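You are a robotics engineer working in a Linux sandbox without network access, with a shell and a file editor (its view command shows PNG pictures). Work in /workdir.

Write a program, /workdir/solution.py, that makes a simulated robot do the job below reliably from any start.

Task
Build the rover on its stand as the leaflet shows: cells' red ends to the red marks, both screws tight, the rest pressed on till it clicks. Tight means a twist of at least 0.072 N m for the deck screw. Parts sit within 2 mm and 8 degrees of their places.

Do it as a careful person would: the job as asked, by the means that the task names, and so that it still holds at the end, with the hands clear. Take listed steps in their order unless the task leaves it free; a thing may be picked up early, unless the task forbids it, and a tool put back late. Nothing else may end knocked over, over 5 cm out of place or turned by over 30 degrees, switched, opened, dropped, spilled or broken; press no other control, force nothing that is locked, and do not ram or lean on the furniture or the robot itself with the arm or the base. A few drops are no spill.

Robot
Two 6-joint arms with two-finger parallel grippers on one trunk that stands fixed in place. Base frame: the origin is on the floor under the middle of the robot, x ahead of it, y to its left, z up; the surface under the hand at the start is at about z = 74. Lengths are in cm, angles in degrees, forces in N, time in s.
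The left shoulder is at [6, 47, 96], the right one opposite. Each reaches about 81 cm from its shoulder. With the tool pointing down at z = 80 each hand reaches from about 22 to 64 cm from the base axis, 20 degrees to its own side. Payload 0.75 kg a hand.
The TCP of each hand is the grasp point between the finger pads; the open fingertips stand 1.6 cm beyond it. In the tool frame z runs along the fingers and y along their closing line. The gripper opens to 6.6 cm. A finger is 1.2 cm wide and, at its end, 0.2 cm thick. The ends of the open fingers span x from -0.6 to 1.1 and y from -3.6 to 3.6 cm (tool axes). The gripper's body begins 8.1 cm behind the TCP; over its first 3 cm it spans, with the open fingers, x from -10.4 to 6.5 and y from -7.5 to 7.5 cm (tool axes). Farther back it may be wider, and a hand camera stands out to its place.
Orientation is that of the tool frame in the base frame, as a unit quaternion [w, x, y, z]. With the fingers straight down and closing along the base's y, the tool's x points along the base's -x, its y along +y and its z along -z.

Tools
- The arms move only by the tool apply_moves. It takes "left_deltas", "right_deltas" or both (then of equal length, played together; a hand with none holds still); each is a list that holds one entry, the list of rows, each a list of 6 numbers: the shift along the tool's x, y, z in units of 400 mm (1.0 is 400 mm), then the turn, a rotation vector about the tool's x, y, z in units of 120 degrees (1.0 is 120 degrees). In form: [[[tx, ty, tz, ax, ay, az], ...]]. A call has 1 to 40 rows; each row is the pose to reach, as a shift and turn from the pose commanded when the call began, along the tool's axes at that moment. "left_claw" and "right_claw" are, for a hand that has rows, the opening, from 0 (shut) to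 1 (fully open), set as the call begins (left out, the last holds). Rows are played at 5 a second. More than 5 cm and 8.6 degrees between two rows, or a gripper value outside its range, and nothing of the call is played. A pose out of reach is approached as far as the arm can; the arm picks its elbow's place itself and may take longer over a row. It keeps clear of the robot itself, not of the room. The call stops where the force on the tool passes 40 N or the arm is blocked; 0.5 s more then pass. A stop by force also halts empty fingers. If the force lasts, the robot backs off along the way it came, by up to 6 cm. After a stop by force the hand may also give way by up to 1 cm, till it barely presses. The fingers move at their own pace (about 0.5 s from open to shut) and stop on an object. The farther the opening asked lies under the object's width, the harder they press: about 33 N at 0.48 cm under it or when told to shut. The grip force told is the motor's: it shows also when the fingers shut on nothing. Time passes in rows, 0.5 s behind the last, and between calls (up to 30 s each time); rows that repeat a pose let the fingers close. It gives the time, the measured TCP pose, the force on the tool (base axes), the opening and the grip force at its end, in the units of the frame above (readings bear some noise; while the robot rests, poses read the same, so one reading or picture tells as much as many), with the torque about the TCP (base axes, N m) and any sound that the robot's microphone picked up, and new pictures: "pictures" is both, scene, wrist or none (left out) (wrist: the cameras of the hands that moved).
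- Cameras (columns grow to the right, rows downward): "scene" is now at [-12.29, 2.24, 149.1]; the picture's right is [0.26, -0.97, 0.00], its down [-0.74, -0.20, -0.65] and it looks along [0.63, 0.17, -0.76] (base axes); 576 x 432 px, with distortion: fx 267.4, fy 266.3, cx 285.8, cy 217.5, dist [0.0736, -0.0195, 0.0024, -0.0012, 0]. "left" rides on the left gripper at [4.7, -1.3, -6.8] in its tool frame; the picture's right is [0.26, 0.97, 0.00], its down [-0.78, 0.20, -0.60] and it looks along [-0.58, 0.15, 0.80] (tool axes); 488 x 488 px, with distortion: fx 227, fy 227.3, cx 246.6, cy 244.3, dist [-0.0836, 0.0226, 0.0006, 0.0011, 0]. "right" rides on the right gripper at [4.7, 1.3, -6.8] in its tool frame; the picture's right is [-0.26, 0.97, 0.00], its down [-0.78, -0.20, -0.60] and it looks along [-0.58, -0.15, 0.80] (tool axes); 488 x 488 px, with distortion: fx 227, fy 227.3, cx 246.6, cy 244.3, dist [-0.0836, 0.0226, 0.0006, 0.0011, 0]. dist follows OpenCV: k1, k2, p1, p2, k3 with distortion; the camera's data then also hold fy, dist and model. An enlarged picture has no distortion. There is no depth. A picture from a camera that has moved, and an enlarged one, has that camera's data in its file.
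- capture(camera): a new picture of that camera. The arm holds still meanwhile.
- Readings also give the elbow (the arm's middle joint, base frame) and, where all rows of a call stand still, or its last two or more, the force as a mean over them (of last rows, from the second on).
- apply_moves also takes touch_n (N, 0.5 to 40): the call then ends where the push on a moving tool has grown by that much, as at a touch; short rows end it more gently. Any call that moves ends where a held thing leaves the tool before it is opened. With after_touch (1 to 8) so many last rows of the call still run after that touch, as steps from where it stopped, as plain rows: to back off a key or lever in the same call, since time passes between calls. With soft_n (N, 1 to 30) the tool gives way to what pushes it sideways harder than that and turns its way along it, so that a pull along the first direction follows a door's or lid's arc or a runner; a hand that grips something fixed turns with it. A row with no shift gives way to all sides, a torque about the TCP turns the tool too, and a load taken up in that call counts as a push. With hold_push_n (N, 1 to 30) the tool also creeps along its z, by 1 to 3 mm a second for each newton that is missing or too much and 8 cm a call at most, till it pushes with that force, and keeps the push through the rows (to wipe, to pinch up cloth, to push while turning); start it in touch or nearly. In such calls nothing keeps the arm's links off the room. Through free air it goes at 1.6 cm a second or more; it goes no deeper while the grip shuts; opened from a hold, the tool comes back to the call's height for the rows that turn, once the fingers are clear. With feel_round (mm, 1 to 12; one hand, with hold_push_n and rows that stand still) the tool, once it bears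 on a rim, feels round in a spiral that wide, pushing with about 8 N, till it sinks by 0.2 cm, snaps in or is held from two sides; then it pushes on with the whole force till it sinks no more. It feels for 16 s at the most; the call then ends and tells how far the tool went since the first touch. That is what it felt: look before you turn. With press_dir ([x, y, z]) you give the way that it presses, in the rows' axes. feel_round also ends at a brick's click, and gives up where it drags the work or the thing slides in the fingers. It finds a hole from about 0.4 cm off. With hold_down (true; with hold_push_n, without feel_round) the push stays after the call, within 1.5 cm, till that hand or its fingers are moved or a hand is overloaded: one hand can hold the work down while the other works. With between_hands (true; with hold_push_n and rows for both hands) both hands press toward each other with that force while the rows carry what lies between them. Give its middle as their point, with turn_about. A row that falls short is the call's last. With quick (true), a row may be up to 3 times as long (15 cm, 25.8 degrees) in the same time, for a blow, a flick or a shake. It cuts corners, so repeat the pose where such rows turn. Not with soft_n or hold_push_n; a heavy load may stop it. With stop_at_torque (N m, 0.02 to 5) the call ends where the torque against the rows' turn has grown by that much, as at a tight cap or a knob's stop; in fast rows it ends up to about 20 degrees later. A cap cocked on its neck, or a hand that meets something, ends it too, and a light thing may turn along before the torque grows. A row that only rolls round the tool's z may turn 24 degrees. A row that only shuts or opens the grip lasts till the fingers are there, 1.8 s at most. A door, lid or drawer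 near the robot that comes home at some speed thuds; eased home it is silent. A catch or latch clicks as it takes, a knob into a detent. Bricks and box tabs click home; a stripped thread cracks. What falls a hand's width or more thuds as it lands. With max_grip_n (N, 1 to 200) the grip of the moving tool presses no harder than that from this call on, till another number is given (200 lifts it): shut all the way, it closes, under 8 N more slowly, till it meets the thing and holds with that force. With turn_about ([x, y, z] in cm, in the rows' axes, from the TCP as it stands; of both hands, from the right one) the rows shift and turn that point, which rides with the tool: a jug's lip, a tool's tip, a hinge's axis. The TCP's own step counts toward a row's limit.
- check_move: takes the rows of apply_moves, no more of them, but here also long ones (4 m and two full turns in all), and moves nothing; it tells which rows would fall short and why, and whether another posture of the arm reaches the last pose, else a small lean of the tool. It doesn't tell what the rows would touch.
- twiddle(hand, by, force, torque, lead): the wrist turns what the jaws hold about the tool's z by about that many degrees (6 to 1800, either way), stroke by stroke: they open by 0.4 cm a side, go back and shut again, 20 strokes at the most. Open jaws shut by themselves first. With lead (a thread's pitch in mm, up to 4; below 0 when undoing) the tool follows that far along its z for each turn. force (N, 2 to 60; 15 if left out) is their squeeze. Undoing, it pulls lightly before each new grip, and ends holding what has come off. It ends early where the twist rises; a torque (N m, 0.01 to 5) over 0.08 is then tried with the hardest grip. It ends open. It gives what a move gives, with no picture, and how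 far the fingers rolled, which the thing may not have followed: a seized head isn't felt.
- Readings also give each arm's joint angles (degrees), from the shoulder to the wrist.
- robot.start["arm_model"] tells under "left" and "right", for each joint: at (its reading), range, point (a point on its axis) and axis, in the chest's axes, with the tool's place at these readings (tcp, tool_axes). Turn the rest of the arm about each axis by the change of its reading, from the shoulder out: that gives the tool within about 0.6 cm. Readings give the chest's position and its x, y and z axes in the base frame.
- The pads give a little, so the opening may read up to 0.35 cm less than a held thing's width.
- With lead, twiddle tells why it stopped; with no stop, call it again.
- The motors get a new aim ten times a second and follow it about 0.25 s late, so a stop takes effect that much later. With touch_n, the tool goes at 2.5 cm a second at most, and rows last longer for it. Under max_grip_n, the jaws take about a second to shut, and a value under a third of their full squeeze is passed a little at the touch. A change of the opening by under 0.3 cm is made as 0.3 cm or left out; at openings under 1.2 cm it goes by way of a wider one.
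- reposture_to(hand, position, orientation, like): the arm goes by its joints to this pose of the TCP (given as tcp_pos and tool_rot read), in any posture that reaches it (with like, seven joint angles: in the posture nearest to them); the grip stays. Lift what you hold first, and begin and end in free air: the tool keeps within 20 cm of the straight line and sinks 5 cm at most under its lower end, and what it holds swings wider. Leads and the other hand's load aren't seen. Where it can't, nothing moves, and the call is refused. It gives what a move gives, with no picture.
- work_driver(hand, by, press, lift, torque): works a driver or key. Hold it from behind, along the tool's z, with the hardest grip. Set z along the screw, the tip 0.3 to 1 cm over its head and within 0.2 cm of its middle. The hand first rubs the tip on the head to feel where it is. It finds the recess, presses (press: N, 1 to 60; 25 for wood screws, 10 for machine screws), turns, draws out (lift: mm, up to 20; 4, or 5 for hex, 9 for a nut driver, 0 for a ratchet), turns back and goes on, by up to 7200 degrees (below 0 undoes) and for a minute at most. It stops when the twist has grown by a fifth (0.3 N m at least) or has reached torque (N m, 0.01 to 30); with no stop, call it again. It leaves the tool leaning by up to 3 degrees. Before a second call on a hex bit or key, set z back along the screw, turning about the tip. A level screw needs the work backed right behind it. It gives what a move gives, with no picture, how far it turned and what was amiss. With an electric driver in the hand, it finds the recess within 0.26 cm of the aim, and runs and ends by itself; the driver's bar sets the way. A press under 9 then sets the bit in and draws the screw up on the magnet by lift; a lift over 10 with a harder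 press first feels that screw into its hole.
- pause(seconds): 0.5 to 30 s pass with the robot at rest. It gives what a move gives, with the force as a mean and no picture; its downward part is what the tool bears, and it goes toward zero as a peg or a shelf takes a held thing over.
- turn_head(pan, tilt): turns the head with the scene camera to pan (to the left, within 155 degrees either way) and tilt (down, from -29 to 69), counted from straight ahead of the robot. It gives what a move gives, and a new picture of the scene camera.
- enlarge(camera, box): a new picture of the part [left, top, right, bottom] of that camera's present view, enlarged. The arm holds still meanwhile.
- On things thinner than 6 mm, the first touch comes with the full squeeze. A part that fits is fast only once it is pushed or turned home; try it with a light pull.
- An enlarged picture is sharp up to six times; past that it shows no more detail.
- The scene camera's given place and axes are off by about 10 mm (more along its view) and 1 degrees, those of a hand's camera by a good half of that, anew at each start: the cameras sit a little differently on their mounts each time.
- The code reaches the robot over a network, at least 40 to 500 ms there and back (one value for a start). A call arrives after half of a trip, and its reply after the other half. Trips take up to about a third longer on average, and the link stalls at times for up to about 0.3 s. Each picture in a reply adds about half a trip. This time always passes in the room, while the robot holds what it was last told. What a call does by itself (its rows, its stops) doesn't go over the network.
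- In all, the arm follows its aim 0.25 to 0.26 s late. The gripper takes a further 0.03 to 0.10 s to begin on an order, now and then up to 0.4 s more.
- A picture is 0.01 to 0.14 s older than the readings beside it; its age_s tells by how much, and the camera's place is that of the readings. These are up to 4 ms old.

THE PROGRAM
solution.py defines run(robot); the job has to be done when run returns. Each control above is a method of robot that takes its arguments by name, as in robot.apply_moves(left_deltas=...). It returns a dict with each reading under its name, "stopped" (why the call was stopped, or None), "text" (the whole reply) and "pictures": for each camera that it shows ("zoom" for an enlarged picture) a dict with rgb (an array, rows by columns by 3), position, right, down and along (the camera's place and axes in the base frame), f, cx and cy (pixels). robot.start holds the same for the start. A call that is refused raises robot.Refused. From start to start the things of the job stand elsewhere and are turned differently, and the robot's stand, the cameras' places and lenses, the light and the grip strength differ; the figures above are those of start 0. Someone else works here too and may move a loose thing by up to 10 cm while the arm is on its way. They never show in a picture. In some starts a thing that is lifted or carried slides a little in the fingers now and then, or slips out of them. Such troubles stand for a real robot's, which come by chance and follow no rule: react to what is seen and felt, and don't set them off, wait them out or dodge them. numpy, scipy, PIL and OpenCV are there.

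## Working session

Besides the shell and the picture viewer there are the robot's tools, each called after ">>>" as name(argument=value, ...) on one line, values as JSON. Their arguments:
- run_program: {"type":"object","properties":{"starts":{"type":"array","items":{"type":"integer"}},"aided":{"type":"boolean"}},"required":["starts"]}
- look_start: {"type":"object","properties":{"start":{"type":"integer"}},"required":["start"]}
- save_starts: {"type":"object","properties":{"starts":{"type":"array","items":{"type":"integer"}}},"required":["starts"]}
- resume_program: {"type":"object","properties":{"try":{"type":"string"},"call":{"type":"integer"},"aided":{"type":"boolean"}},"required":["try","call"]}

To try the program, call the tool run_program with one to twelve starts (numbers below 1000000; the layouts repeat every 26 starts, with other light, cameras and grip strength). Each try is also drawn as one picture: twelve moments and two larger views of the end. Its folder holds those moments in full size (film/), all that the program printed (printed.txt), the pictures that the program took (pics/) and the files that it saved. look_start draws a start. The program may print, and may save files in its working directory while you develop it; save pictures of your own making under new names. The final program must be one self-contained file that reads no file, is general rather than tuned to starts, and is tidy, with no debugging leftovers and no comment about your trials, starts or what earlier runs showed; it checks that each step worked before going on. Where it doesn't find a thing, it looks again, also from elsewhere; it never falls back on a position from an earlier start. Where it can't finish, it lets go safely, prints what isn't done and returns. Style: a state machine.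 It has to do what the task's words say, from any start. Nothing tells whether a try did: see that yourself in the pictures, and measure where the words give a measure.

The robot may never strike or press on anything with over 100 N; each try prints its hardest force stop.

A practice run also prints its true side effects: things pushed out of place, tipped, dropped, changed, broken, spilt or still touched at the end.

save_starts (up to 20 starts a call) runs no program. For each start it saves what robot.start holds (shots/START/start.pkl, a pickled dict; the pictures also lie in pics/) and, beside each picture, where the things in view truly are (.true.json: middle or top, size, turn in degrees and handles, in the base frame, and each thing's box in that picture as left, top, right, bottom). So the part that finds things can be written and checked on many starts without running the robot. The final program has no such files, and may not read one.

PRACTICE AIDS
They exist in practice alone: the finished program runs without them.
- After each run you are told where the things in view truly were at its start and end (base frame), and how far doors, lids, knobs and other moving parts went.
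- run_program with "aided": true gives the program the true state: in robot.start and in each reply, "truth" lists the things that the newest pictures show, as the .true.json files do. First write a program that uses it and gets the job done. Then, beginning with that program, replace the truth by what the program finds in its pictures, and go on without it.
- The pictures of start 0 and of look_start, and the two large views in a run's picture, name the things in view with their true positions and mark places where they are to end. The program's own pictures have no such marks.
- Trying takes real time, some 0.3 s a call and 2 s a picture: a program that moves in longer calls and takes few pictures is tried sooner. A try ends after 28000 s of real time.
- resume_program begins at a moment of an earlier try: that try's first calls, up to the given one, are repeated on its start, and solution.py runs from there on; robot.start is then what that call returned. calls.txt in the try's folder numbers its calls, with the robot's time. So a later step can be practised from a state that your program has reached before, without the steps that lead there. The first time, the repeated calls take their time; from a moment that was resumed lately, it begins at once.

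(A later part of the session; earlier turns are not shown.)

```bash
cd /workdir; cat src/f_bench.py
```

```text
# ---------------------------------------------------------------- the bench

class Thing:
    def __init__(self, kind, t, shape=None, margin=0.0):
        self.kind, self.pose, self.shape, self.margin = kind, t, shape or SHAPES[kind], margin
        self.inspected, self.perched, self.vetted, self.driven, self.shifts = False, False, False, False, 0

    @property
    def centre(self):
        return apply(self.pose, self.shape.centre)

    @property
    def points(self):
        return apply(self.pose, self.shape.hull)


class Spheres:
    """A shape that is made of spheres, to keep clear of."""

    def __init__(self, centres, radii):
        self.centres, self.radii = centres, radii
        self.points = np.vstack([centres - radii[:, None], centres + radii[:, None]])

    def distance(self, points):
        return (cdist(points, self.centres) - self.radii).min(1)


def obstacles(arm, joints, opening=None):
    """An arm and its load at some joints, as things for the other arm to keep clear of."""
    centres, radii = arm.spheres(joints, opening, False)
    load = [Thing(arm.load.kind, arm.tips(joints) @ arm.held(), margin=0.5)] if arm.load else []
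    return [Thing("arm", np.eye(4), Spheres(centres, radii + 0.7))] + load


def drawn(things):
    return [(thing.shape, thing.pose) for thing in things]


def gaps(things, centres, radii=0.0, most=3.0):
    """How far spheres (..., 3) are from the nearest of the things."""
    flat, radii = centres.reshape(-1, 3), np.broadcast_to(radii, centres.shape[:-1]).ravel()
    out = np.full(len(flat), most)
    for thing in things:
        points = apply(thing.pose, thing.shape.points)
        near = np.arange(len(flat))
        for axis, low, high in zip(range(3), points.min(0), points.max(0)):
            near = near[abs(flat[near, axis] - (low + high) / 2) - thing.margin < (high - low) / 2 + radii[near] + out[near]]
        if len(near):
            distances = thing.shape.distance(apply(inv(thing.pose), flat[near]))
            out[near] = np.minimum(out[near], distances - radii[near] - thing.margin)
    return out.reshape(centres.shape[:-1])


def sweep(hand, start, goal):
    """The joints on a way between two postures: straight for the tool if the arm can do that."""
    joints = np.linspace(start, goal, int(abs(goal - start) @ [0.6, 0.6, 0.4, 0.25, 0.25, 0.15]) + 3)
    tools = forward(hand, joints)
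    tools[:, :3, 3] = np.linspace(tools[0, :3, 3], tools[-1, :3, 3], len(tools))
    straight = inverse(hand, tools)
    least = min(0, joint_margin(start), joint_margin(goal)) - 0.01
    return straight if joint_margin(straight).min() > least and abs(np.diff(straight, axis=0)).max() < 6 else joints


GRIP_DOUBTS, WATCH_DOUBTS, SLID_DOUBTS = np.array([(0.15, 0.04, 0.15, 1.5, 4, 1.5), (0.25, 0.1, 0.25, 2, 6, 2),
                                                   (0.6, 0.04, 0.6, 3, 18, 3)])
ASKEW = 1.5  # degrees


class Bench:
    """What is known about the things on the bench, and how the arms get round them."""

    def __init__(self, robot):
        self.robot, self.scene, self.eye = robot, Camera(robot, "scene"), None
        self.arms = [Arm(robot, hand) for hand in HANDS]
        self.arms[1].partner, self.arms[0].partner = self.arms
        self.fixtures = self.body()
        self.loose, self.fitted, self.built, self.outline, self.holder, self.driver = [], [], None, None, None, None
        self.random, self.calibrated, self.askew = np.random.default_rng(0), False, None

    @property
    def rover(self):
        return self.fitted[0].pose

    def body(self):
        """The robot's own trunk, where the arms' bases have turned out to be."""
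        bases = [arm.base(arm.state) for arm in self.arms]
        return [Thing("platform", shift(*np.mean([base[:3, 3] for base in bases], 0)), margin=3.2)] + [
            Thing("turret", base @ shift(*SHOULDER[hand]), margin=2.2) for base, hand in zip(bases, HANDS)]

    def hiding(self, arm):
        """What of the arms may hide things from a hand's camera."""
        return arm.hiding() + ([] if arm.partner.parked else arm.partner.hiding())

    def things(self, without=()):
        return [thing for thing in self.fixtures + self.fitted + self.loose if thing not in without]

    def inside(self, places):
        """How far places lie within the part of the table on which the job is laid out."""
        return -(places[..., :2] @ self.outline[:, :2].T + self.outline[:, 2]).max(-1)

    @staticmethod
    def allowed(places):
        return (places[:, 0] > 17) & (places[:, 0] < 80) & (abs(places[:, 1]) < 70)

    def overview(self):
        """One large view of the bench, put together from enlarged pictures of the scene camera."""
        focal, centre, image = 1200.0, np.array([1020.0, 620.0]), np.zeros((1000, 2040, 3), np.float32)

        def spread_out(picture, slopes):
            source = np.float32(slopes * picture["f"] + [picture["cx"] - 0.5, picture["cy"] - 0.5])
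            return cv2.remap(picture["rgb"], source, None, cv2.INTER_CUBIC, borderMode=cv2.BORDER_REPLICATE)

        whole = self.scene.enlarged((np.array([(0, 0), (2040, 1000)]) - centre) / focal)
        for left, top in itertools.product(range(0, 2040, 510), range(0, 1000, 334)):
            tile = image[top:top + 334, left:left + 510]
            slopes = (np.dstack(np.meshgrid(*map(np.arange, tile.shape[1::-1]))) + [left, top] - centre) / focal
            picture = self.scene.enlarged(np.array([slopes[y, x] - 0.02 * np.array([2 * x + 1, 2 * y + 1])
                                                    for x in (0, -1) for y in (0, -1)]))
            tile[:] = spread_out(picture, slopes)
            tile *= np.median((spread_out(whole, slopes[::4, ::4]).sum(2) + 1.0) / (tile[::4, ::4].sum(2) + 1))
        view = View(image, focal, centre, camera_pose(picture) if self.eye is None else self.eye)
        (left, top), (right, bottom) = view.pixels([(62, 30, TABLE_TOP), (32, -15, TABLE_TOP)]).astype(int)
        middle = image[top:bottom, left:right]
        self.scene.tint = table_tint(middle)
        view.image = image * np.float32(balanced(middle, self.scene.tint).mean((0, 1)) / middle.mean((0, 1)))
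        return view

    def best_of(self, view, kind, guess_lists, reach, spread, least):
        fits = [locate(view, SHAPES[kind], guesses, reach, spread, drawn(self.things())) for guesses in guess_lists]
        best = max(filter(None, fits), key=lambda fit: fit.score, default=None)
        if not best or best.score < least:
            raise Trouble(f"the {kind} is not in sight")
        return best.pose

    def find_station(self, view):
        """Finds the chassis, levels the view by it, and finds the things that stay where they are."""
        del self.fixtures[3:], self.fitted[:]
        height = TABLE_TOP + PLATE_HEIGHT
        places = seeds(view, "teal", 9, height, drawn(self.things()), self.allowed, 4)
        seen = self.best_of(view, "chassis", [
            [shift(*place + (view.eye[:3, 3] - place) * nearer) @ spin(0, 0, yaw) for yaw in range(-110, -69, 5)
             for nearer in (-0.03, 0, 0.03)] for place in places], 5, (3, 3, 3, 1, 1, 3), 0.6)
        place = view.ground(view.pixels(seen[None, :3, 3]), height)[0]
        rover = shift(*place) @ spin(0, 0, rotvec(seen)[2])
        self.eye = view.eye = rover @ inv(seen) @ view.eye
        self.add_to_rover(Thing("chassis", rover))
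        self.fixtures.append(Thing("stand", rover))
        self.fixtures.append(Thing("leaflet", self.best_of(view, "leaflet", [
            [rover @ shift(x, y, -PLATE_HEIGHT) @ spin(0, 0, yaw) for yaw in range(-28, 29, 4)]
            for x in (-9, 0, 9) for y in (19, 28)], 7, (3, 3, 0.3, 0.5, 0.5, 3), 0.1)))
        places = seeds(view, "red", 7, TABLE_TOP + 18, drawn(self.things()), lambda p: p[:, 0] < 80, 3)
        holder = self.best_of(view, "driver in holder", [yawed("holder", [np.eye(4)], place, 8) for place in places],
                              4, (3, 3, 0.3, 0.5, 0.5, 10), 0.5)
        self.holder, self.driver = Thing("holder", holder), Thing("driver", holder @ IN_HOLDER)
        self.fixtures += [self.holder, self.driver]

    def candidates(self, view, kind, count, rests, least, hiding=()):
        """Up to so many parts of a kind that a view shows and that are not known yet, the likeliest first."""
        small = kind == "screw"
        solid_things = [thing for thing in self.things() if thing.kind != "lump" or small]
        fits, found = [], []

        def allowed(places):
            return self.allowed(places) & (gaps(solid_things, places) > (0.9 if small else -9))

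        for fit in search(view, kind, rests, drawn(self.things()) + list(hiding), allowed, count + 14):
            part = Thing(kind, laid(kind, fit.pose))
            seen = view.pixels(apply(fit.pose, part.shape.centre[None]))
            part.pose[:3, 3] += view.ground(seen, part.centre[2])[0] - part.centre
            if fit.score > least and gaps(solid_things, part.points).min() > (0.5 if small else -0.5):
                fits.append((fit.score, part))
                found = []
                for score, other in sorted(fits, key=lambda pair: -pair[0]):
                    if all(norm(other.centre - rival.centre) > 1 for _, rival in found):
                        found.append((score, other))
                if not small and sum(score > 0.8 for score, _ in found) >= count:
                    break
        return [part for _, part in found[:count]]

    def perched_candidates(self, view, kind, hiding):
        """Parts of a kind that a view shows lying anyhow, on the table or on other things, the likeliest first."""
        shape, things, eye = SHAPES[kind], self.things(), view.eye[:3, 3]
        others, found, leaflet = drawn(things) + hiding, [], [thing for thing in things if thing.kind == "leaflet"]
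        flat = np.array(yawed(kind, RESTS[kind], (0, 0), 5))[:, :3, :3]
        tipped = Rotation.from_rotvec(self.random.normal(0, 0.25, (400, 3))).as_matrix() @ self.random.choice(flat, 400)
        turns = np.vstack([tipped, Rotation.random(300, self.random).as_matrix()])
        outlines = (shape.hull - shape.centre) @ np.swapaxes(turns, 1, 2)
        for place in seeds(view, LOOKS[kind][0], patch_size(shape), TABLE_TOP, others, self.allowed, 3, True):
            centres = place + np.arange(0, 14, 0.3)[:, None] * unit(eye - place)
            points = centres[:, None, None] + outlines[:, ::2]
            sunk = np.minimum(gaps(things, points, most=0.1), points[..., 2] - TABLE_TOP).min(2) < -0.15
            lowest = np.minimum(len(centres) - sunk[::-1].argmax(0), len(centres) - 1) * sunk.any(0)
            guesses = [pose(rot, centres[k] - rot @ shape.centre) for rot, k in zip(turns, lowest)]
            fit = locate(view, shape, guesses, 0.3 + 0.6 * shape.radius, (2, 2, 1, 15, 15, 15), others, 12)
            if (fit and fit.score > 0.5 and fit.share > 0.3 and gaps(leaflet, apply(fit.pose, shape.centre)) > 1.5
                    and not explained(view, shape, fit.pose, others)):
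                found.append((fit.score, Thing(kind, fit.pose)))
                found[-1][1].perched = True
        return [part for _, part in sorted(found, key=lambda pair: -pair[0])]

    def missing(self, kind):
        return KIT[kind] - sum(thing.kind == kind for thing in self.things() + [arm.load for arm in self.arms if arm.load])

    def survey(self, view):
        """Finds the loose parts afresh."""
        self.loose = []
        self.fixtures = [thing for thing in self.fixtures if thing.kind != "lump"]
        for rests, least in ((USUAL_RESTS, 0.6), (RESTS, 0.52)):
            for kind in KIT:
                if kind == "bumper" and rests is USUAL_RESTS:
                    self.fixtures += [Thing("lump", np.eye(4), shape, -0.2)
                                      for shape in lumps(view, drawn(self.things()), self.allowed)]
                if self.missing(kind) > 0:
                    self.loose += self.candidates(view, kind, self.missing(kind), rests[kind], least)
        if self.outline is None:
            self.outline = ConvexHull(np.vstack([thing.points[:, :2] for thing in self.things()[3:]])).equations

    def room(self, arm, joints, opening=None, without=()):
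        """The least distance of an arm, at joints (..., 6), from the table, the things and the other arm."""
        other, (centres, radii) = arm.partner, arm.spheres(joints, opening)
        things = self.things(without) + ([] if other.parked else obstacles(other, other.joints))
        return np.minimum(gaps(things, centres, radii, 4.0), centres[..., 2] - radii - TABLE_TOP).min(-1)

    def route(self, arm, goal, opening=None):
        """Paths that lead an arm to a posture, clear of everything; a load is kept low and over the table."""
        if joint_margin(goal) < -2:
            raise Trouble(f"the {arm.hand} arm can't reach")
        ends = np.array([arm.joints, goal])
        end_room, end_places = self.room(arm, ends, opening), arm.tips(ends)[:, :3, 3]

        def spare(joints, wanted):
            away = np.linalg.norm(arm.tips(joints)[:, None, :3, 3] - end_places, axis=2)
            near_ends = (end_room - 0.15 + away * np.maximum(0.15, 0.035 * away)).min(1)
            return self.room(arm, joints, opening) - np.minimum(wanted, near_ends)

        lifted = [arm.solve(shift(0, 0, up) @ tips) for tips in arm.tips(ends) for up in (2, 5, 10)]
        leaning = [q - (0, lean, 0, 0, 0, 0) for q in np.linspace(*ends, 5) for lean in (3, 7, 13, 21, 32)]
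        stray = ends[0] + self.random.random((60, 6)) * (goal - ends[0]) + self.random.normal(
            (0, -12, 0, 0, 0, 0), (10, 12, 15, 25, 20, 25), (60, 6))
        ways = np.vstack([lifted, leaning, stray])
        ways = ways[joint_margin(ways) > 2]
        for wanted in (3.0, 2.0, 1.0, 0.3):
            nodes = np.vstack([ends, ways[spare(ways, wanted) > 0]])
            places = arm.tips(nodes)[:, :3, 3]
            costs = np.linalg.norm(places[:, None] - places, axis=2) + 0.1 * abs(nodes[:, None] - nodes).sum(2) + 2
            if arm.load:
                costs[:, 2:] += np.maximum(places[2:, 2] - end_places[:, 2].max(), 0) + 20 * (self.inside(places[2:]) < 0)
            queue, reached = [(0.0, 0.0, [0])], {}
            for _ in range(400):
                while queue and queue[0][2][-1] in reached:
                    heapq.heappop(queue)
                if not queue:
                    break
                _, spent, trail = heapq.heappop(queue)
                last = trail[-1]
                path = sweep(arm.hand, nodes[trail[-2]], nodes[last]) if last else None
                if last and spare(path, wanted).min() < 0:
                    continue
                reached[last] = path
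                if last == 1:
                    return [reached[k] for k in trail[1:]]
                for k in set(range(len(nodes))) - set(reached):
                    heapq.heappush(queue, (spent + costs[last, k] + costs[k, 1], spent + costs[last, k], trail + [k]))
        raise Trouble(f"there is no free way for the {arm.hand} arm")

    def go(self, arm, joints, opening=None):
        widest = arm.opening if opening is None else max(opening, arm.opening)
        paths = self.route(arm, joints, widest)
        arm.parked = False
        arm.follow(paths, opening=opening, room=lambda path: self.room(arm, path, widest))

    def park(self, arm):
        """Takes an arm out of the way and out of the scene camera's sight."""
        rest = inverse(arm.hand, shift(32, SHOULDER[arm.hand][1] * 50 / 47, 112) @ spin(0, 180, 0))
        if not arm.parked and self.fitted:
            self.go(arm, rest)
        elif not arm.parked:
            arm.follow([sweep(arm.hand, arm.joints, rest)])
        if not arm.in_step:
            arm.renew_aim()
        arm.parked = True

    def viewpoints(self, arm, point, distances, tilts=(0, 20, 40, 55)):
        """Free postures in which the fingers point at a place from some way off."""
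        turns = [spin(0, 0, way) @ spin(0, 180 - tilt, 0) @ spin(0, 0, roll) for tilt in tilts
                 for way in range(0, 360 if tilt else 1, 30) for roll in range(0, 360, 30)]
        joints = arm.solve(np.array([shift(*point) @ t @ shift(0, 0, -d) for t in turns for d in distances]))
        joints = joints[(joint_margin(joints) > 8) & (joints[:, 2] > 30)]
        return joints[self.room(arm, joints) > 2.5]

    def go_and_face(self, arm, point, distances, like=None):
        """Brings a hand's camera to bear on a point, in a posture like a given one."""
        joints = self.viewpoints(arm, point, distances)
        if not len(joints):
            raise Trouble(f"the {arm.hand} arm can't get a view")
        like = arm.joints if like is None else like
        self.go(arm, joints[(np.linalg.norm(joints - like, axis=1) + 100 * arm.tips(joints)[:, 2, 2]).argmin()])

    def see_fingers(self, arm):
        """Learns how a hand's camera sits from where it shows the fingertips."""
        (shape, tips), eye = arm.fingers()[0], arm.eye()

        def predict(state):
            return eye @ inv(arm.lens(state))

        view = arm.camera.look(eye, apply(tips, shape.points), 0.8)
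        fit = locate(view, shape, [tips], 1.0, arm.spread(predict, shape.centre) + np.diag([0.01] * 3 + [0.1] * 3),
                     arm.fingers()[1:])
        if fit and fit.score > 0.6:
            arm.learn(predict, fit.pose, fit.information, shape.centre, (0.03, 0.5))

    def see(self, arm, shape, predict, points, hiding, least, view=None, vet=None):
        """Finds a shape whose pose depends on what is known of an arm, and learns from it. Gives the fit, or None."""
        expected, size = predict(arm.state), 0.8 if shape is SHAPES["bit"] else shape.radius
        spread = 2 * arm.spread(predict, shape.centre) + np.diag([0.03] * 3 + [0.3] * 3)
        reach = min(2 * np.sqrt(np.trace(spread[:3, :3])), 5)
        view = view or arm.camera.look(arm.eye(), points, min(reach, 3))
        fit = None
        for count, tries in ((6, 3), (24, 8)):
            steps = [np.zeros(6), *self.random.multivariate_normal(np.zeros(6), spread, count)]
            found = locate(view, shape, [nudged(expected, apply(expected, shape.centre), step) for step in steps],
                           reach, spread, hiding, tries, True)
            fit = max(filter(None, (fit, found)), key=lambda some: some.score, default=None)
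            if fit and fit.score > (0.68 if shape is self.built else 0.78):
                break
        if vet:
            vet(view, fit)
        if fit and shape is self.built and fit.share > 0.3 and path_lengths(np.array([expected, fit.pose]), 0.22, 0.8)[0] < 1:
            least -= 0.14
        if not fit or fit.score < least:
            return None
        sight = np.r_[apply(fit.pose, shape.centre) - view.eye[:3, 3], 0, 0, 0] * 0.025 / size
        noise = np.linalg.inv(fit.information + 1e-4 * np.eye(6)) + np.outer(sight, sight)
        arm.learn(predict, fit.pose, np.linalg.inv(noise), shape.centre, (0.012, 0.08 + 2.5 / size ** 2))
        return fit

    def see_rover(self, arm, view=None):
        """Learns where an arm is from a view of the rover, unless that turns out to sit askew."""
        eye, rover, hiding = arm.eye(), self.rover, self.hiding(arm) + drawn(self.loose)

        def vet(view, fit):
            if not self.calibrated or (fit and fit.score > 0.56 and angle_between(fit.pose[:3, 2], EZ) < ASKEW):
                return
            for reach, yaws in ((0.8, [0]), (2.4, (0, -5, 5, -10, 10))):
                guesses = [rover @ spin(x, y, z) for z, x, y in itertools.product(yaws, (0, -3, 3), (0, -3, 3))]
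                fit = locate(view, self.built, guesses, reach, (0.4 * reach,) * 2 + (0.4, 4, 4, 2 * reach), hiding, 6, True)
                if fit and fit.score > 0.6 and fit.share > 0.2:
                    if angle_between(fit.pose[:3, 2], EZ) > ASKEW:
                        self.askew = fit.pose
                        raise Trouble("the rover sits askew on its stand")
                    return arm.shaken(rover[:3, 3], 3 * reach)

        return self.see(arm, self.built, lambda state: eye @ inv(arm.eye(state)) @ rover, apply(rover, self.built.hull),
                        hiding, 0.56, view, vet)

    def see_load(self, arm, doubts):
        """Learns how the load sits in the fingers."""
        eye, shape = arm.eye(), arm.load.shape
        arm.carry(arm.load, arm.held(), doubts)
        return self.see(arm, shape, lambda state: eye @ inv(arm.lens(state)) @ arm.held(state),
                        apply(arm.tips() @ arm.held(), shape.hull), arm.fingers() + drawn(self.things()),
                        0.6 if arm.load.kind == "screw" else 0.42)

    def see_bit(self, arm):
        """Learns where the tip of the driver is in the fingers."""
        eye, driver = arm.eye(), arm.tips() @ arm.held()
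        return self.see(arm, SHAPES["bit"], lambda state: eye @ inv(arm.lens(state)) @ arm.held(state),
                        apply(driver, SHAPES["bit"].hull), arm.fingers() + [(SHAPES["handle"], driver)], 0.7)

    def watch_load(self, arm, view):
        """Learns where the load is, or the tip of the driver, from a view of the other hand's camera."""
        shape, least, hiding = arm.load.shape, 0.6, arm.fingers() + arm.partner.fingers() + drawn(self.things())
        if arm.load is self.driver:
            shape, least, hiding = SHAPES["bit"], 0.72, hiding + [(SHAPES["handle"], arm.tips() @ arm.held())]
        return self.see(arm, shape, lambda state: arm.tips(None, state) @ arm.held(state), None, hiding, least, view)

    def see_part(self, arm, part, reach):
        """Finds a loose part anew within a reach of where it was; a wide reach allows for any turn. True if it is there."""
        eye, shape, kind = arm.eye(), part.shape, part.kind
        view = arm.camera.look(eye, part.points, reach + 0.4)
        guesses, toppled, slope = [part.pose], [], 10 if part.perched else 6 if kind in PROPPED else 1.5
        if reach > 1 and not part.perched:
            for t in yawed(kind, RESTS[kind], part.centre, 10 if shape.radius > 4 else 15):
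                (guesses if angle_between(t[2, :3], laid(kind, part.pose)[2, :3]) < 5 else toppled).append(t)
        others, spread = arm.hiding() + drawn(self.things([part])), (reach, reach, 0.3 + 0.4 * part.perched, slope, slope, 10)
        fit, rival = (some and locate(view, shape, some, reach, spread, others, 6) for some in (guesses, toppled))
        fit = rival if rival and (not fit or rival.score > fit.score + 0.05) else fit
        if not fit or fit.score < (0.55 if kind == "screw" else 0.48) or fit.share < 0.25 or (
                part.perched and explained(view, shape, fit.pose, others)):
            return False
        mirror = fit.pose @ spin(0, 180, 0)
        if kind == "motor" and abs(mirror[2, 2]) > 0.7 and shaft_sign(view, mirror) > shaft_sign(view, fit.pose) + 1:
            fit.pose = mirror
            if reach <= 1:
                part.pose, part.inspected = mirror, False
                return False
        seen, rest = inv(eye) @ fit.pose, laid(kind, fit.pose)
        part.perched &= path_lengths(np.array([rest, fit.pose]), 0.4, 8)[0] > 1
        if part.perched or kind in PROPPED:
            part.pose = untwisted(kind, fit.pose, part.pose)
        else:
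            doubt = np.diag(np.square([30, 30, 1.0 if kind == "screw" else 0.08, 1.5, 1.5, 90]))
            doubt += np.linalg.inv(fit.information + 1e-4 * np.eye(6))
            arm.learn(lambda state: eye @ inv(arm.eye(state)) @ rest, fit.pose, np.linalg.inv(doubt), shape.centre)
            part.pose = laid(kind, arm.eye() @ seen)
            ray = apply(arm.eye() @ seen, shape.centre) - arm.eye()[:3, 3]
            part.pose[:3, 3] += arm.eye()[:3, 3] + ray * (part.centre[2] - arm.eye()[2, 3]) / ray[2] - part.centre
        part.inspected = True
        return True

    def add_to_rover(self, part):
        self.fitted.append(part)
        self.built = Shape([piece for thing in self.fitted if thing.kind != "screw"
                            for piece in moved(inv(self.rover) @ thing.pose, SOLIDS[thing.kind])])
```

```bash
cd /workdir; cat src/e_arm.py; cat dev/t53.py; cat dev/ck.py
```

```text
# ---------------------------------------------------------------- cameras and arms

class Trouble(Exception):
    """A step did not work out."""


def camera_pose(picture):
    return pose(np.c_[picture["right"], picture["down"], picture["along"]], picture["position"])


class Camera:
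    def __init__(self, robot, name):
        first = robot.start["pictures"][name]
        self.robot, self.name, self.tint = robot, name, table_tint(first["rgb"])
        self.size, self.focal = np.array(first["rgb"].shape[1::-1]), first["f"]
        self.centre, self.bulge = np.array([first["cx"], first["cy"]]), first.get("dist", (0, 0))

    def enlarged(self, slopes):
        """An enlarged picture that holds the rays (x, y, 1) with these slopes."""
        slopes = np.clip(slopes, -1.3, 1.3)
        r2 = (slopes ** 2).sum(1, keepdims=True)
        pixels = slopes * (1 + self.bulge[0] * r2 + self.bulge[1] * r2 ** 2) * self.focal + self.centre
        low, high = np.clip(pixels.min(0), 0, self.size), np.clip(pixels.max(0), 0, self.size)
        half = self.size / 2 * np.clip(((high - low) / self.size).max(), 1 / 6, 0.96)
        middle = np.clip((low + high) / 2, half, self.size - half)
        window = [int(round(v)) for v in np.r_[middle - half, middle + half]]
        return self.robot.enlarge(camera=self.name, box=window)["pictures"]["zoom"]

    def look(self, eye, points, margin):
        """A view of points, with a margin (cm) round them."""
        seen = apply(inv(eye), points)
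        depth = np.maximum(seen[:, 2:], 0.5)
        picture = self.enlarged(np.vstack([(seen[:, :2] + m) / depth for m in (-margin, margin)]))
        return View(balanced(picture["rgb"], self.tint), picture["f"], (picture["cx"] - 0.5, picture["cy"] - 0.5), eye)


FULL_OPENING = 6.6
TIPS = shift(0.3, 0, 1.7)  # the frame of the fingertips in that of the tool
STIFFNESS = np.radians([185.0, 200, 325, 63, 70, 20])  # N m a degree
HAND_MIDDLE = np.array([0, 0, -10.0])
FAST, SLOW, STIRRING = (4.0, 7.0), (0.5, 2.0), (0.07, 0.7)  # cm and degrees a row

# What is learnt about an arm from pictures: where its base stands, the zeros of its joints, how the camera sits,
# what is left over at the present place, and how the load sits in the fingers.
BASE, ZEROS, MOUNT, LOCAL, GRIP = (np.arange(6) + 6 * k for k in range(5))
DOUBTS = np.array([(1.3, 1.3, 0.3, 0.3, 0.3, 0.8), (0.7, 0.4, 0.4, 3.5, 1.5, 2.2), (0.35, 0.35, 0.6, 0.5, 0.6, 0.6),
                   (0.025, 0.025, 0.025, 0.08, 0.08, 0.08), (0, 0, 0, 0, 0, 0)])

# How far the motors stop short of their aims: by a bias and a band of friction, both growing with the hand's lever.
BIAS, BIAS_RATE = np.array([(0, 0.13, -0.31, 0, 0, 0), (0, 3.17, 0, 4.6, 2.5, 0)])
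BAND, BAND_RATE = np.array([(0.14, 0.33, 0.33, 0.14, 0.15, 0.16), (0, 1.58, 0, 0, 0, 0)])
SCATTER = np.array([0.15, 0.25, 0.3, 0.45, 0.4, 0.45])

# Spheres that cover the hand, in the frame of the fingertips. Those of the fingers, mostly mere points, move with them.
HAND_SPHERES = np.array([(x, y, -10.2, 1.35) for y in np.linspace(-6.8, 6.8, 7)
                         for x in (-2.9 + 0.03 * y * y, 1.5 - 0.013 * y * y)]
                        + [(-1.5, 0, -13.4, 3.3), (-5.6, 0, -13.9, 2.4), (-8.3, 0, -13.3, 2.6), (0, 0, -18, 3.6)]
                        + [(x, y, z, 1.3) for x, z in ((-10.4, -12.1), (-10.6, -13.2), (4.8, -9.7)) for y in (-1.3, 1.3)])
FINGER_SPHERES = np.array([(x, y, -back, 0) for back in (0, 0.4, 0.9, 1.5, 2.2, 3, 4)
                           for x in np.linspace(-0.5 - 0.365 * back, 0.5 + 0.195 * back, 3 if back < 2 else 4)
                           for y in (0.103 * back, 0.143 + 0.448 * back)]
                          + [(x, y, -back, 1.1) for xs, y, back in (((-1.4, 1.0), 1.6, 5.2), ((-1.8, 1.5), 1.9, 6.6),
                                                                    ((-1.3, 1.1), 1.9, 8.3)) for x in xs])


def hand_spheres(tips, opening):
    """Centres (..., n, 3) and radii of the spheres of a hand at poses (..., 4, 4) of its fingertips."""
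    local = np.vstack([HAND_SPHERES, FINGER_SPHERES, FINGER_SPHERES * [1, -1, 1, 1]])
    sides = np.repeat([0, 0.5, -0.5], [len(HAND_SPHERES), len(FINGER_SPHERES), len(FINGER_SPHERES)])
    centres = local[:, :3] + (np.asarray(opening)[..., None] * sides)[..., None] * EY
    return centres @ np.swapaxes(tips[..., :3, :3], -1, -2) + tips[..., None, :3, 3], local[:, 3]


class Arm:
    """One arm. Its joints are the motors' angles; its poses are those of the true fingertips on the bench."""

    def __init__(self, robot, hand):
        self.robot, self.hand, self.camera = robot, hand, Camera(robot, hand)
        self.state, self.doubt = np.zeros(DOUBTS.size), np.diag(DOUBTS.ravel() ** 2)
        self.bias, self.band, self.weight = BIAS.copy(), BAND.copy(), 0.0
        self.joints, self.load, self.seat, self.in_step, self.parked = None, None, np.eye(4), False, False
        self.shut, self.heard, self.partner = False, "", None
        self.read(robot.start)
        self.aim = self.reading
        self.mount = inv(self.reading @ TIPS) @ camera_pose(robot.start["pictures"][hand])

    def read(self, reply):
        w, x, y, z = reply[self.hand + "_tool_rot"]
        self.reading = pose(Rotation.from_quat([x, y, z, w]).as_matrix(), reply[self.hand + "_tcp_pos"])
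        self.opening, self.heard = reply[self.hand + "_gripper_width"], self.heard + str(reply.get("heard") or "")
        self.force, self.squeeze = np.array(reply[self.hand + "_wrist_force"]), reply[self.hand + "_gripper_force"]
        rough = np.delete(reply[self.hand + "_joint angles"], 2).astype(float)
        weights = 1 / np.repeat([0.012, 0.06], 3)
        slopes = rates(functools.partial(forward, self.hand), rough, np.zeros(3)) * weights[:, None]
        left_over = step_to(forward(self.hand, rough), self.reading, np.zeros(3)) * weights
        joints = rough + np.linalg.solve(slopes.T @ slopes + np.eye(6) / 0.03 ** 2, slopes.T @ left_over)
        if self.joints is not None:
            self.forget(np.exp(-norm(joints - self.joints) / 60))
        self.joints = joints

    def forget(self, kept):
        """What was left over at one place holds less at another."""
        fade = np.ones(len(self.state))
        fade[LOCAL] = kept
        self.state = self.state * fade
        self.doubt = self.doubt * np.outer(fade, fade) + np.diag(DOUBTS.ravel() ** 2 * (1 - fade ** 2))

    def shaken(self, point, far=1.0):
        """The work, to which the arm's base is reckoned, may have slid about a point; by how far, in mm."""
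        arm = SHOULDER[self.hand] - point
        ways = np.array([(0.1, 0, 0, 0, 0, 0), (0, 0.1, 0, 0, 0, 0), np.r_[np.radians(np.cross(EZ, arm)), EZ] * 0.6])
        self.doubt[np.ix_(BASE, BASE)] += far ** 2 * ways.T @ ways

    def carry(self, load, seat=np.eye(4), doubts=np.zeros(6)):
        """Notes what the fingers hold, where, and how well that is known."""
        self.load, self.seat = load, seat
        self.state[GRIP] = self.doubt[GRIP] = self.doubt[:, GRIP] = 0
        self.doubt[GRIP, GRIP] = np.square(doubts)

    def base(self, state):
        return nudged(np.eye(4), SHOULDER[self.hand], state[BASE])

    def tips(self, joints=None, state=None):
        joints, state = self.joints if joints is None else joints, self.state if state is None else state
        return self.base(state) @ forward(self.hand, joints + state[ZEROS]) @ TIPS @ exp6(state[LOCAL])

    def solve(self, tips):
        """The joints for poses of the fingertips; NaN out of reach."""
        return inverse(self.hand, inv(self.base(self.state)) @ tips @ inv(TIPS @ exp6(self.state[LOCAL]))) - self.state[ZEROS]

    def lens(self, state):
        return self.mount @ exp6(state[MOUNT])

    def eye(self, state=None):
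        state = self.state if state is None else state
        return self.tips(None, state) @ self.lens(state)

    def held(self, state=None):
        """The pose of the load in the frame of the fingertips."""
        return nudged(self.seat, np.zeros(3), (self.state if state is None else state)[GRIP])

    def spread(self, predict, point):
        slopes = rates(predict, self.state, point)
        return slopes @ self.doubt @ slopes.T

    def learn(self, predict, seen, information, point, floor=(0.01, 0.1)):
        """Takes in that a pose, which depends on the state, was seen."""
        slopes = rates(predict, self.state, point)
        noise = np.linalg.inv(information + 1e-4 * np.eye(6)) + np.diag(np.repeat(floor, 3) ** 2)
        gain = np.linalg.solve(slopes @ self.doubt @ slopes.T + noise, slopes @ self.doubt).T
        self.state = self.state + gain @ step_to(predict(self.state), seen, point)
        self.doubt = self.doubt - gain @ slopes @ self.doubt

    def touches(self, predict, point, way, short):
        """Takes in that a point of a pose has met something, though it seemed to be short of it along a way."""
        seen = predict(self.state)
        information = np.zeros((6, 6))
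        information[:3, :3] = np.outer(way, way) / 0.04 ** 2
        self.learn(predict, shift(*way * short) @ seen, information, point)

    def fingers(self):
        """The fingers as (shape, pose) pairs."""
        return [(Shape(solids), self.tips()) for solids in finger_solids(self.opening)]

    def hiding(self):
        """The fingers and their load as (shape, pose) pairs."""
        return self.fingers() + ([(self.load.shape, self.tips() @ self.held())] if self.load else [])

    def spheres(self, joints, opening=None, loaded=True):
        """Centres (..., n, 3) and radii of spheres that cover the arm and its load."""
        tips, (elbow, wrist) = self.tips(joints), links(self.hand, joints)[:2]
        centres, radii = hand_spheres(tips, self.opening if opening is None else opening)
        limbs = [wrist + (elbow - wrist) * share for share in np.linspace(0, 1, 7)]
        limbs += [elbow + (SHOULDER[self.hand] - elbow) * share for share in (0.17, 0.34)]
        load = apply(self.held(), self.load.shape.hull) if self.load and loaded else np.zeros((0, 3))
        load = load @ np.swapaxes(tips[..., :3, :3], -1, -2) + tips[..., None, :3, 3]
        return (np.concatenate([centres, np.stack(limbs, -2), load], -2),
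                np.r_[radii, np.full(len(limbs), 4.0), np.zeros(load.shape[-2])])

    def yielding(self, joints, force, point=np.zeros(3)):
        """How far the aims have to lie beyond the joints to give a force at a point of the fingertips' frame."""
        return joint_torques(self.hand, joints, apply(TIPS, point), force) / STIFFNESS

    def aims(self, joints, ways):
        """The aims that bring the motors to these joints as they turn these ways."""
        lever = joint_torques(self.hand, joints, HAND_MIDDLE, EZ)
        return (joints + self.bias + BIAS_RATE * lever + (self.band + BAND_RATE * abs(lever)) * ways
                + self.yielding(joints, self.weight * EZ))

    def note_lags(self, aim, ways, travel):
        """Learns from where the motors came to rest after a move through free air."""
        miss = aim - self.aims(self.joints, ways)
        if abs(miss).max() > 4:
            self.in_step = False
            raise Trouble(f"the {self.hand} arm did not get where it was sent")
        usual = np.clip(miss, -SCATTER, SCATTER)
        self.bias += (0.8 * (miss - usual) + (0.15 if travel > 5 else 0.3) * usual) * abs(ways)
        self.band = np.clip(self.band + 0.05 * usual * ways, 0.6 * BAND, 1.5 * BAND)

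    def play(self, aims, opening=None, **options):
        """Sends tool poses as rows."""
        steps = np.concatenate([self.aim[None], aims])
        parts = np.ceil(path_lengths(steps, 4.9, 8.4) + 1e-6).astype(int)
        aims = np.concatenate([between(a, b, n + 1)[1:] for a, b, n in zip(steps, steps[1:], parts)])
        if opening is not None:
            self.shut = opening == 0
            options[self.hand + "_claw"] = float(np.clip(opening / FULL_OPENING, 0, 1))
        for some in np.array_split(aims, -(-len(aims) // 40)):
            rows = [(log6(inv(self.aim) @ t) / np.repeat([40, 120], 3)).tolist() for t in some]
            reply = self.robot.apply_moves(**{self.hand + "_deltas": [rows]}, **options)
            self.read(reply)
            self.partner.read(reply)
            self.aim = some[-1]
            if reply["stopped"]:
                for arm in (self, self.partner):
                    arm.aim, arm.in_step = arm.idle_aim(), False
                raise Trouble(f"the {self.hand} arm was stopped: {reply['stopped']}")

    def paced(self, path, pace, room):
        """Joints for the rows along a path, with a gentle start and end, and slower where there is little room."""
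        lengths = np.maximum(path_lengths(forward(self.hand, path), *pace), abs(np.diff(path, axis=0)).max(1) / 10)
        if room:
            lengths /= np.clip(ndimage.minimum_filter1d(room(path), 9)[1:] / 3.2 - 0.25, 0.3, 1)
        along = np.r_[0, np.cumsum(lengths + 1e-9)]
        marks = along[-1] - np.array([0.5, 0.15, 0])
        if marks[0] > 0.6:
            marks = np.r_[np.linspace(0.4, marks[0], int(np.ceil(marks[0] - 0.4)) + 1)[:-1], marks]
        return np.transpose([np.interp(marks[marks > 0], along, column) for column in path.T])

    def follow(self, paths, pace=FAST, opening=None, free=True, yields=0, room=None):
        """Moves along paths of joints, making up for the motors' friction."""
        before = self.joints
        rows = np.vstack([self.paced(path, pace, room) for path in paths])
        ways = np.tanh(np.diff(np.vstack([before, rows]), axis=0) / 0.004)
        aims = self.aims(np.vstack([before, rows, rows[[-1, -1]]]), np.vstack([0.7 * ways[0], ways, ways[[-1, -1]]]))
        self.play(forward(self.hand, aims + yields), opening)
        if free:
            steady = ways[-1] * (ways[-3:] * ways[-1] > 0.8).all(0)
            self.note_lags(aims[-1], steady, norm(self.joints - before))

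    def line(self, goal, start=None):
        """The joints on the straight way of the fingertips to a pose."""
        start = self.tips() if start is None else start
        path = self.solve(between(start, goal, int(path_lengths(np.array([start, goal]), 0.5, 2)[0]) + 3))
        if joint_margin(path).min() < -2:
            raise Trouble(f"the {self.hand} arm can't reach")
        return path

    def slide(self, goal, pace=SLOW, **options):
        self.follow([self.line(goal)], pace, **options)

    def settle(self, goal, within=(0.06, 0.5)):
        """Brings the fingertips to a pose close by, until the motors read it."""
        for _ in range(4):
            if path_lengths(np.array([self.tips(), goal]), *within)[0] < 1:
                return
            self.slide(goal)
        if norm((self.tips() - goal)[:3, 3]) > 0.6:
            self.in_step = False
            raise Trouble(f"something blocks the {self.hand} arm")

    def push(self, goal, first, last, point, rows=4):
        """With the fingertips held up near a pose, changes the force that a point of their frame gives."""
        joints = self.solve(goal)
        yields = self.yielding(joints, np.linspace(first, last, rows + 1)[[*range(1, rows + 1), -1]], point)
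        self.play(forward(self.hand, self.aims(joints, np.tanh(yields / 0.2)) + yields))

    def bear_down(self, goal, force):
        """Presses the fingertips down near a pose, and leaves it to the joints' friction to keep part of that up."""
        self.push(goal, 0 * EZ, -force * EZ, np.zeros(3))
        joints = self.solve(goal)
        self.play(forward(self.hand, self.aims(joints, np.zeros(6)) + self.yielding(joints, -force * EZ))[None])

    def stir(self, middle, point, across, twist, force):
        """Moves a point of the fingertips' frame once round an ellipse and twists to and fro, while it gives a force."""
        angles = np.linspace(0, 2 * np.pi, 17)
        steps = np.c_[np.c_[np.cos(angles), np.sin(angles)] @ across, np.outer(np.sin(2 * angles), twist)]
        path = self.solve(np.array([nudged(middle, apply(middle, point), step) for step in steps]))
        self.follow([np.vstack([self.joints, path])], STIRRING, free=False, yields=self.yielding(self.joints, force, point))

    def idle_aim(self):
        return forward(self.hand, self.aims(self.joints, np.zeros(6)))

    def relax(self):
        """Takes back any push."""
        self.play(np.array([self.idle_aim()] * 2))

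    def set_opening(self, opening, **options):
        self.play(np.array([self.aim] * 4), opening, **options)

    def grip(self):
        """Shuts the fingers softly, so that nothing is flicked away, and then firmly: on thin things, from a little way off."""
        for force in (6, 200):
            self.set_opening(0, max_grip_n=force)
        if self.squeeze < 15:
            self.set_opening(self.opening + 0.35)
            self.set_opening(0)

    def renew_aim(self):
        """Gives the arm an aim that is known outright: to stay where it is."""
        self.bias = BIAS.copy()
        aim = self.idle_aim()
        x, y, z, w = Rotation.from_matrix(aim[:3, :3]).as_quat().tolist()
        self.read(self.robot.reposture_to(hand=self.hand, position=aim[:3, 3].tolist(), orientation=[w, x, y, z],
                                          like=np.insert(self.joints, 2, 0).tolist()))
        self.aim, self.in_step = aim, True
exec(open('/workdir/dev/ck.py').read())
import json
class Fake:
    "replays the enlarged pictures of a run"
    def __init__(s,d): s.fs=sorted(glob.glob(d+'/pics/*_zoom.png'))[:13]
    def enlarge(s,camera,box):
        f=s.fs.pop(0); j=json.load(open(f[:-3]+'json')); j['rgb']=cv2.imread(f)[...,::-1].copy(); return {'pictures':{'zoom':j}}
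def overview_of(k):
    ds=[d for d in sorted(glob.glob(f'/workdir/runs/*_start{k}')) if len(glob.glob(d+'/pics/*_zoom.png'))>60 and os.path.exists(d+'/o/0001.pkl') and min([float(f.split('ck_')[1][:-4]) for f in glob.glob(d+'/ck_*')]+[999])<250]
    for d in ds[::-1]:
        try:
            job=load(d.split('/')[-1]+'/../'+d.split('/')[-1],0) if 0 else Up(open(min(glob.glob(d+'/ck_*'),key=lambda f:float(f.split('ck_')[1][:-4])),'rb')).load()[0]
            b=job.bench; b.arms[1].partner,b.arms[0].partner=b.arms; JOB[0]=job; QUIET[0]=True
            b.scene.robot=Fake(d); return job,b.overview(),d
        except Exception as e: print(d,repr(e))
if __name__=='__main__':
    ims=[]
    for k in map(int,sys.argv[1:]):
        job,v,d=overview_of(k); b=job.bench
        g=np.dstack(np.meshgrid(np.arange(75,-75,-.3),np.arange(100,10,-.3))[::-1]); g=np.dstack([g,np.full(g.shape[:2],74.)])
        im=cv2.remap(v.image,np.float32(v.pixels(g)),None,cv2.INTER_LINEAR); im=(np.clip(im/1.15,0,1)*255).astype(np.uint8)[...,::-1].copy()
        im[abs(b.inside(g))<.2]=(255,0,255); cv2.putText(im,str(k),(5,25),0,.9,(0,0,255),2); ims.append(im)
    ims+=[ims[0]*0]*(-len(ims)%3); cv2.imwrite('/workdir/v/a.png',np.vstack([np.hstack(ims[k:k+3]) for k in range(0,len(ims),3)]))
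# exec'd helper: load a checkpoint offline
import os,sys,glob
_cwd=os.getcwd(); os.makedirs('/tmp/w',exist_ok=True); os.chdir('/tmp/w')
exec(''.join(open(f).read() for f in sorted(glob.glob('/workdir/src/*.py')))+open('/workdir/dev/hook.py').read())
os.chdir(_cwd); print=_print
def load(run,t):
    fs=sorted(glob.glob(f'/workdir/runs/{run}*/ck_*.pkl'),key=lambda f:abs(float(f.split('ck_')[1][:-4])-t))
    job=Up(open(fs[0],'rb')).load()[0]; job.bench.arms[1].partner,job.bench.arms[0].partner=job.bench.arms; JOB[0]=job; QUIET[0]=True; return job
```

```bash
cd /workdir; python3 dev/t53.py 20 19 17 14 9 3; cat src/d_vision.py | sed -n 1,110p
```

```text
# ---------------------------------------------------------------- vision

TINTS = np.array([  # for each of COLOURS: hue and its leeway, least and most saturation, least and most value
    (0, 999, -1, 0.13, 0.5, 9), (0, 999, -1, 0.2, -1, 0.36), (219, 50, 0.04, 0.2, 0.45, 1.0),
    (0, 999, -1, 0.2, 0.25, 0.72), (188, 14, 0.18, 1, -1, 9), (47, 8, 0.42, 1, -1, 9), (19, 7, 0.3, 1, -1, 9),
    (-2, 9, 0.33, 1, -1, 9), (130, 25, 0.25, 1, -1, 9), (214, 9, 0.33, 1, 0.4, 9), (227, 11, 0.2, 1, -1, 1.0),
    (33, 10, 0.16, 0.45, 0.3, 9), (0, 999, -1, 0.24, 0.2, 9), (300, 20, 0.35, 1, -1, 9)], np.float32)
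BLACK, SHINY, GLITTER = map(COLOURS.index, ("black", "shiny", "glitter"))
DIRECTIONS = 8
SCREW_STEPS = np.array([(0, 0, 0, 0, 0, 0), (0.1, 0, 0, 0, 0, 8), (0, 0.1, 0, 0, 0, -8), (-0.1, 0, 0, 0, 0, 8), (0, -0.1, 0, 0, 0, -8)])


def ramp(x):
    return np.clip(x, 0, 1)


def tones(image):
    """Hue, saturation and value; the saturation of dark pixels is played down."""
    hsv = cv2.cvtColor(np.maximum(image, 0), cv2.COLOR_RGB2HSV)
    hsv[..., 1] *= hsv[..., 2] * 1.15 / (hsv[..., 2] + 0.15)
    return hsv


def likeness(hsv, colour):
    """How well tones match a colour (or an array of colours), from 0 to 1."""
    hue, leeway, s0, s1, v0, v1 = np.moveaxis(TINTS[colour], -1, 0)
    h, s, v = np.moveaxis(hsv, -1, 0)
    return (ramp(2 - abs((h - hue + 180) % 360 - 180) / leeway) * ramp(1 + (s - s0) / np.clip(s0 / 2, 0.02, 0.12))
            * ramp(1 + (s1 - s) / 0.1) * ramp(1 + np.minimum(v - v0, v1 - v) / 0.18))


def table_tint(rgb):
    """The colour cast of a picture in which the table is the main bright thing."""
    px = rgb[::3, ::3].reshape(-1, 3).astype(float)
    px = px[px.max(1) < 252] if (px.max(1) < 252).any() else px
    px = px[px.sum(1) >= np.percentile(px.sum(1), 60)] + 1
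    px /= px.mean(1, keepdims=True)
    tint = np.median(px, axis=0)
    for width in (0.08, 0.04, 0.03):
        tint = np.average(px, axis=0, weights=np.exp(-((px - tint) ** 2).sum(1) / width ** 2) + 1e-9)
    return tint


def balanced(rgb, tint):
    """A picture in which the well-lit table is white."""
    image = rgb.astype(np.float32) / np.float32(tint)
    px = image[::4, ::4].reshape(-1, 3)
    value = px.max(1)
    plain = value[(value - px.min(1) < 0.15 * value) & (value > 90)]
    return image / np.float32(np.percentile(plain, 80) if len(plain) > 0.02 * len(px) else 200)


class View:
    """A picture without distortion, and where its camera is taken to be."""

    def __init__(self, image, focal, centre, eye):
        self.image, self.focal, self.centre, self.eye = image, focal, np.array(centre, float), eye
        self.size = np.array(image.shape[1::-1])

    def flat(self, points):
        """The pixels of points in the camera's frame."""
        return points[..., :2] / np.maximum(points[..., 2:], 0.05) * self.focal + self.centre

    def pixels(self, points):
        return self.flat(apply(inv(self.eye), points))

    def rays(self, pixels):
        return np.c_[(pixels - self.centre) / self.focal, np.ones(len(pixels))]

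    def ground(self, pixels, height):
        """The points at a height that pixels show."""
        rays = self.rays(pixels) @ self.eye[:3, :3].T
        return self.eye[:3, 3] + rays * (height - self.eye[2, 3]) / np.minimum(rays[:, 2:], -1e-3)

    def scale(self, point):
        """Pixels to the centimetre at a point."""
        return self.focal / max(apply(inv(self.eye), point)[2], 2.0)

    def within(self, pixels, margin=0):
        return ((pixels >= margin) & (pixels <= self.size - 1 - margin)).all(-1)

    def patch(self, low, high, scale):
        """A part of the picture at a smaller scale, or None if next to nothing of it is there."""
        low, high = np.clip(low, 0, self.size).astype(int), np.clip(high, 0, self.size).astype(int)
        if (high - low).min() * scale < 12:
            return None
        image = self.image[low[1]:high[1], low[0]:high[0]]
        if scale < 1:
            image = cv2.resize(image, None, fx=scale, fy=scale, interpolation=cv2.INTER_AREA)
        return View(image, self.focal * scale, (self.centre - low + 0.5) * scale - 0.5, self.eye)

    def painted(self, scale):
        """The picture with a colour of their own on patches that glitter, as a screw does but not its shadow."""
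        def disc(size):
            return cv2.getStructuringElement(cv2.MORPH_ELLIPSE, (int(size) | 1,) * 2)

        def closed(image, size):
            return cv2.morphologyEx(image, cv2.MORPH_CLOSE, disc(max(size * scale, 3)))

        value = cv2.GaussianBlur(self.image.mean(2), (0, 0), 0.7)
        ridges = closed(value, 0.36) + closed(-value, 0.36)
        mask = ramp((ridges - 2 * np.median(ridges) - 0.02) / 0.06) * ramp(2.5 - self.hsv[..., 1] / 0.1)
        mask = -closed(-closed(mask, 0.3), 0.28)[..., None]
        return View(np.float32(self.image * (1 - mask) + mask * [0.7, 0.1, 0.7]), self.focal, self.centre, self.eye)

    def render(self, things, stride=1):
        """Inverse depth, index and colour of (shape, pose) pairs at every so many pixels."""
        grid = np.dstack(np.meshgrid(*[np.arange(0, n, stride) for n in self.size]))
```

View /workdir/v/a.png

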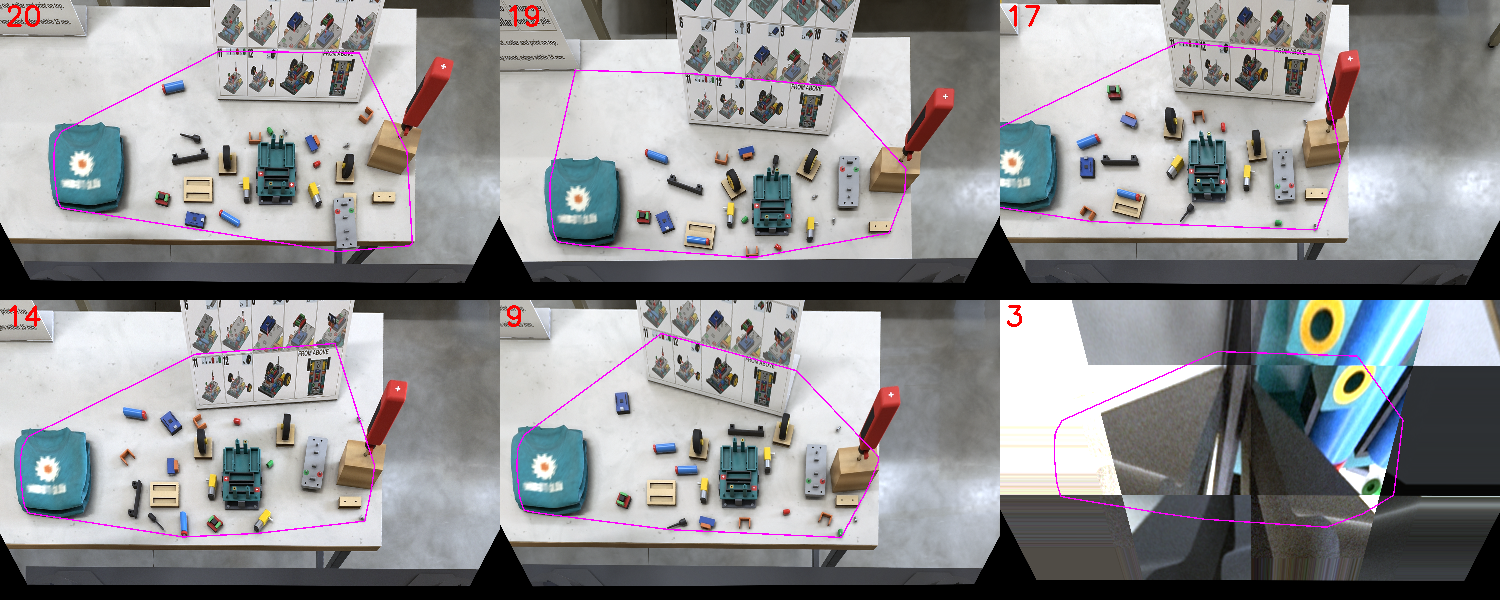

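```bash
cd /workdir; grep -n "^def \|^class " src/d_vision.py; grep -n "def lumps" -A26 src/d_vision.py; grep -n "^ROUND\|^PROPPED\|^KIT" -A2 src/c_shapes.py
```

```text
15:def ramp(x):
19:def tones(image):
26:def likeness(hsv, colour):
34:def table_tint(rgb):
46:def balanced(rgb, tint):
55:class View:
153:class Sketch:
231:class Fit:
239:def pixel_rates(view, points, centre):
249:def refine(view, shape, t, expected, prior, radii, edges):
277:def locate(view, shape, guesses, reach, spread, others=(), tries=3, sampled=False):
328:def screw_fit(plain, painted, t, expected, prior):
340:def explained(view, shape, t, others):
347:def shaft_sign(view, t):
361:def seeds(view, colour, size, height, others, allowed, count, on_top=False):
382:def upright(kind, t):
387:def yawed(kind, rests, place, step):
393:def patch_size(shape):
397:def search(view, kind, rests, others, allowed, count):
409:def lumps(view, others, allowed):
409:def lumps(view, others, allowed):
410-    """Shapes for what else lies on the table: low wooden rests, and soft things."""
411-    small = view.patch((0, 0), view.size, 0.5)
412-    free, out = small.unexplained(others, 1), []
413-    for colour, seen_height, height in (("wood", 0.7, 1.2), ("teal", 2.0, 5.0)):
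414-        mask = np.uint8(likeness(small.hsv, COLOURS.index(colour)) > 0.6) * free
415-        mask = cv2.morphologyEx(cv2.morphologyEx(mask, cv2.MORPH_OPEN, np.ones((3, 3))), cv2.MORPH_CLOSE, np.ones((5, 5)))
416-        for contour in cv2.findContours(mask, cv2.RETR_EXTERNAL, cv2.CHAIN_APPROX_SIMPLE)[0]:
417-            hull = cv2.convexHull(contour)[:, 0]
418-            low, high = (np.float32(small.ground(hull, TABLE_TOP + z)[:, :2]) for z in (0, seen_height))
419-            area, outline = cv2.intersectConvexConvex(low, high) if len(hull) > 2 else (0, None)
420-            if 3 < area < 900 and np.ptp(low, axis=0).max() < 45 and allowed(np.c_[low, low[:, 0]]).any():
421-                out.append(Shape(prism(outline[:, 0], (TABLE_TOP, TABLE_TOP + height), colour)))
422-    return out
191:PROPPED = {"wheel": [resting("wheel", -EZ, 0.4)], "deck": [resting("deck", -EZ, 1.2)]}
192-USUAL_RESTS = {kind: [t for t, risk in rests if not risk] + PROPPED.get(kind, []) for kind, rests in TABLE_RESTS.items()}
193-RESTS = {kind: USUAL_RESTS[kind] + [t for t, risk in rests if risk] for kind, rests in TABLE_RESTS.items()}
--
195:ROUND = {"cell": EX, "wheel": EX, "screw": EZ, "antenna": EZ, "red dome": EZ, "green dome": EZ}  # about these axes
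196:KIT = {"deck": 1, "wheel": 2, "motor": 2, "cell": 2, "controller": 1, "sonar": 1, "shield": 1, "clip": 2, "red dome": 1,
197-       "green dome": 1, "bumper": 1, "antenna": 1, "screw": 2}
198-
```

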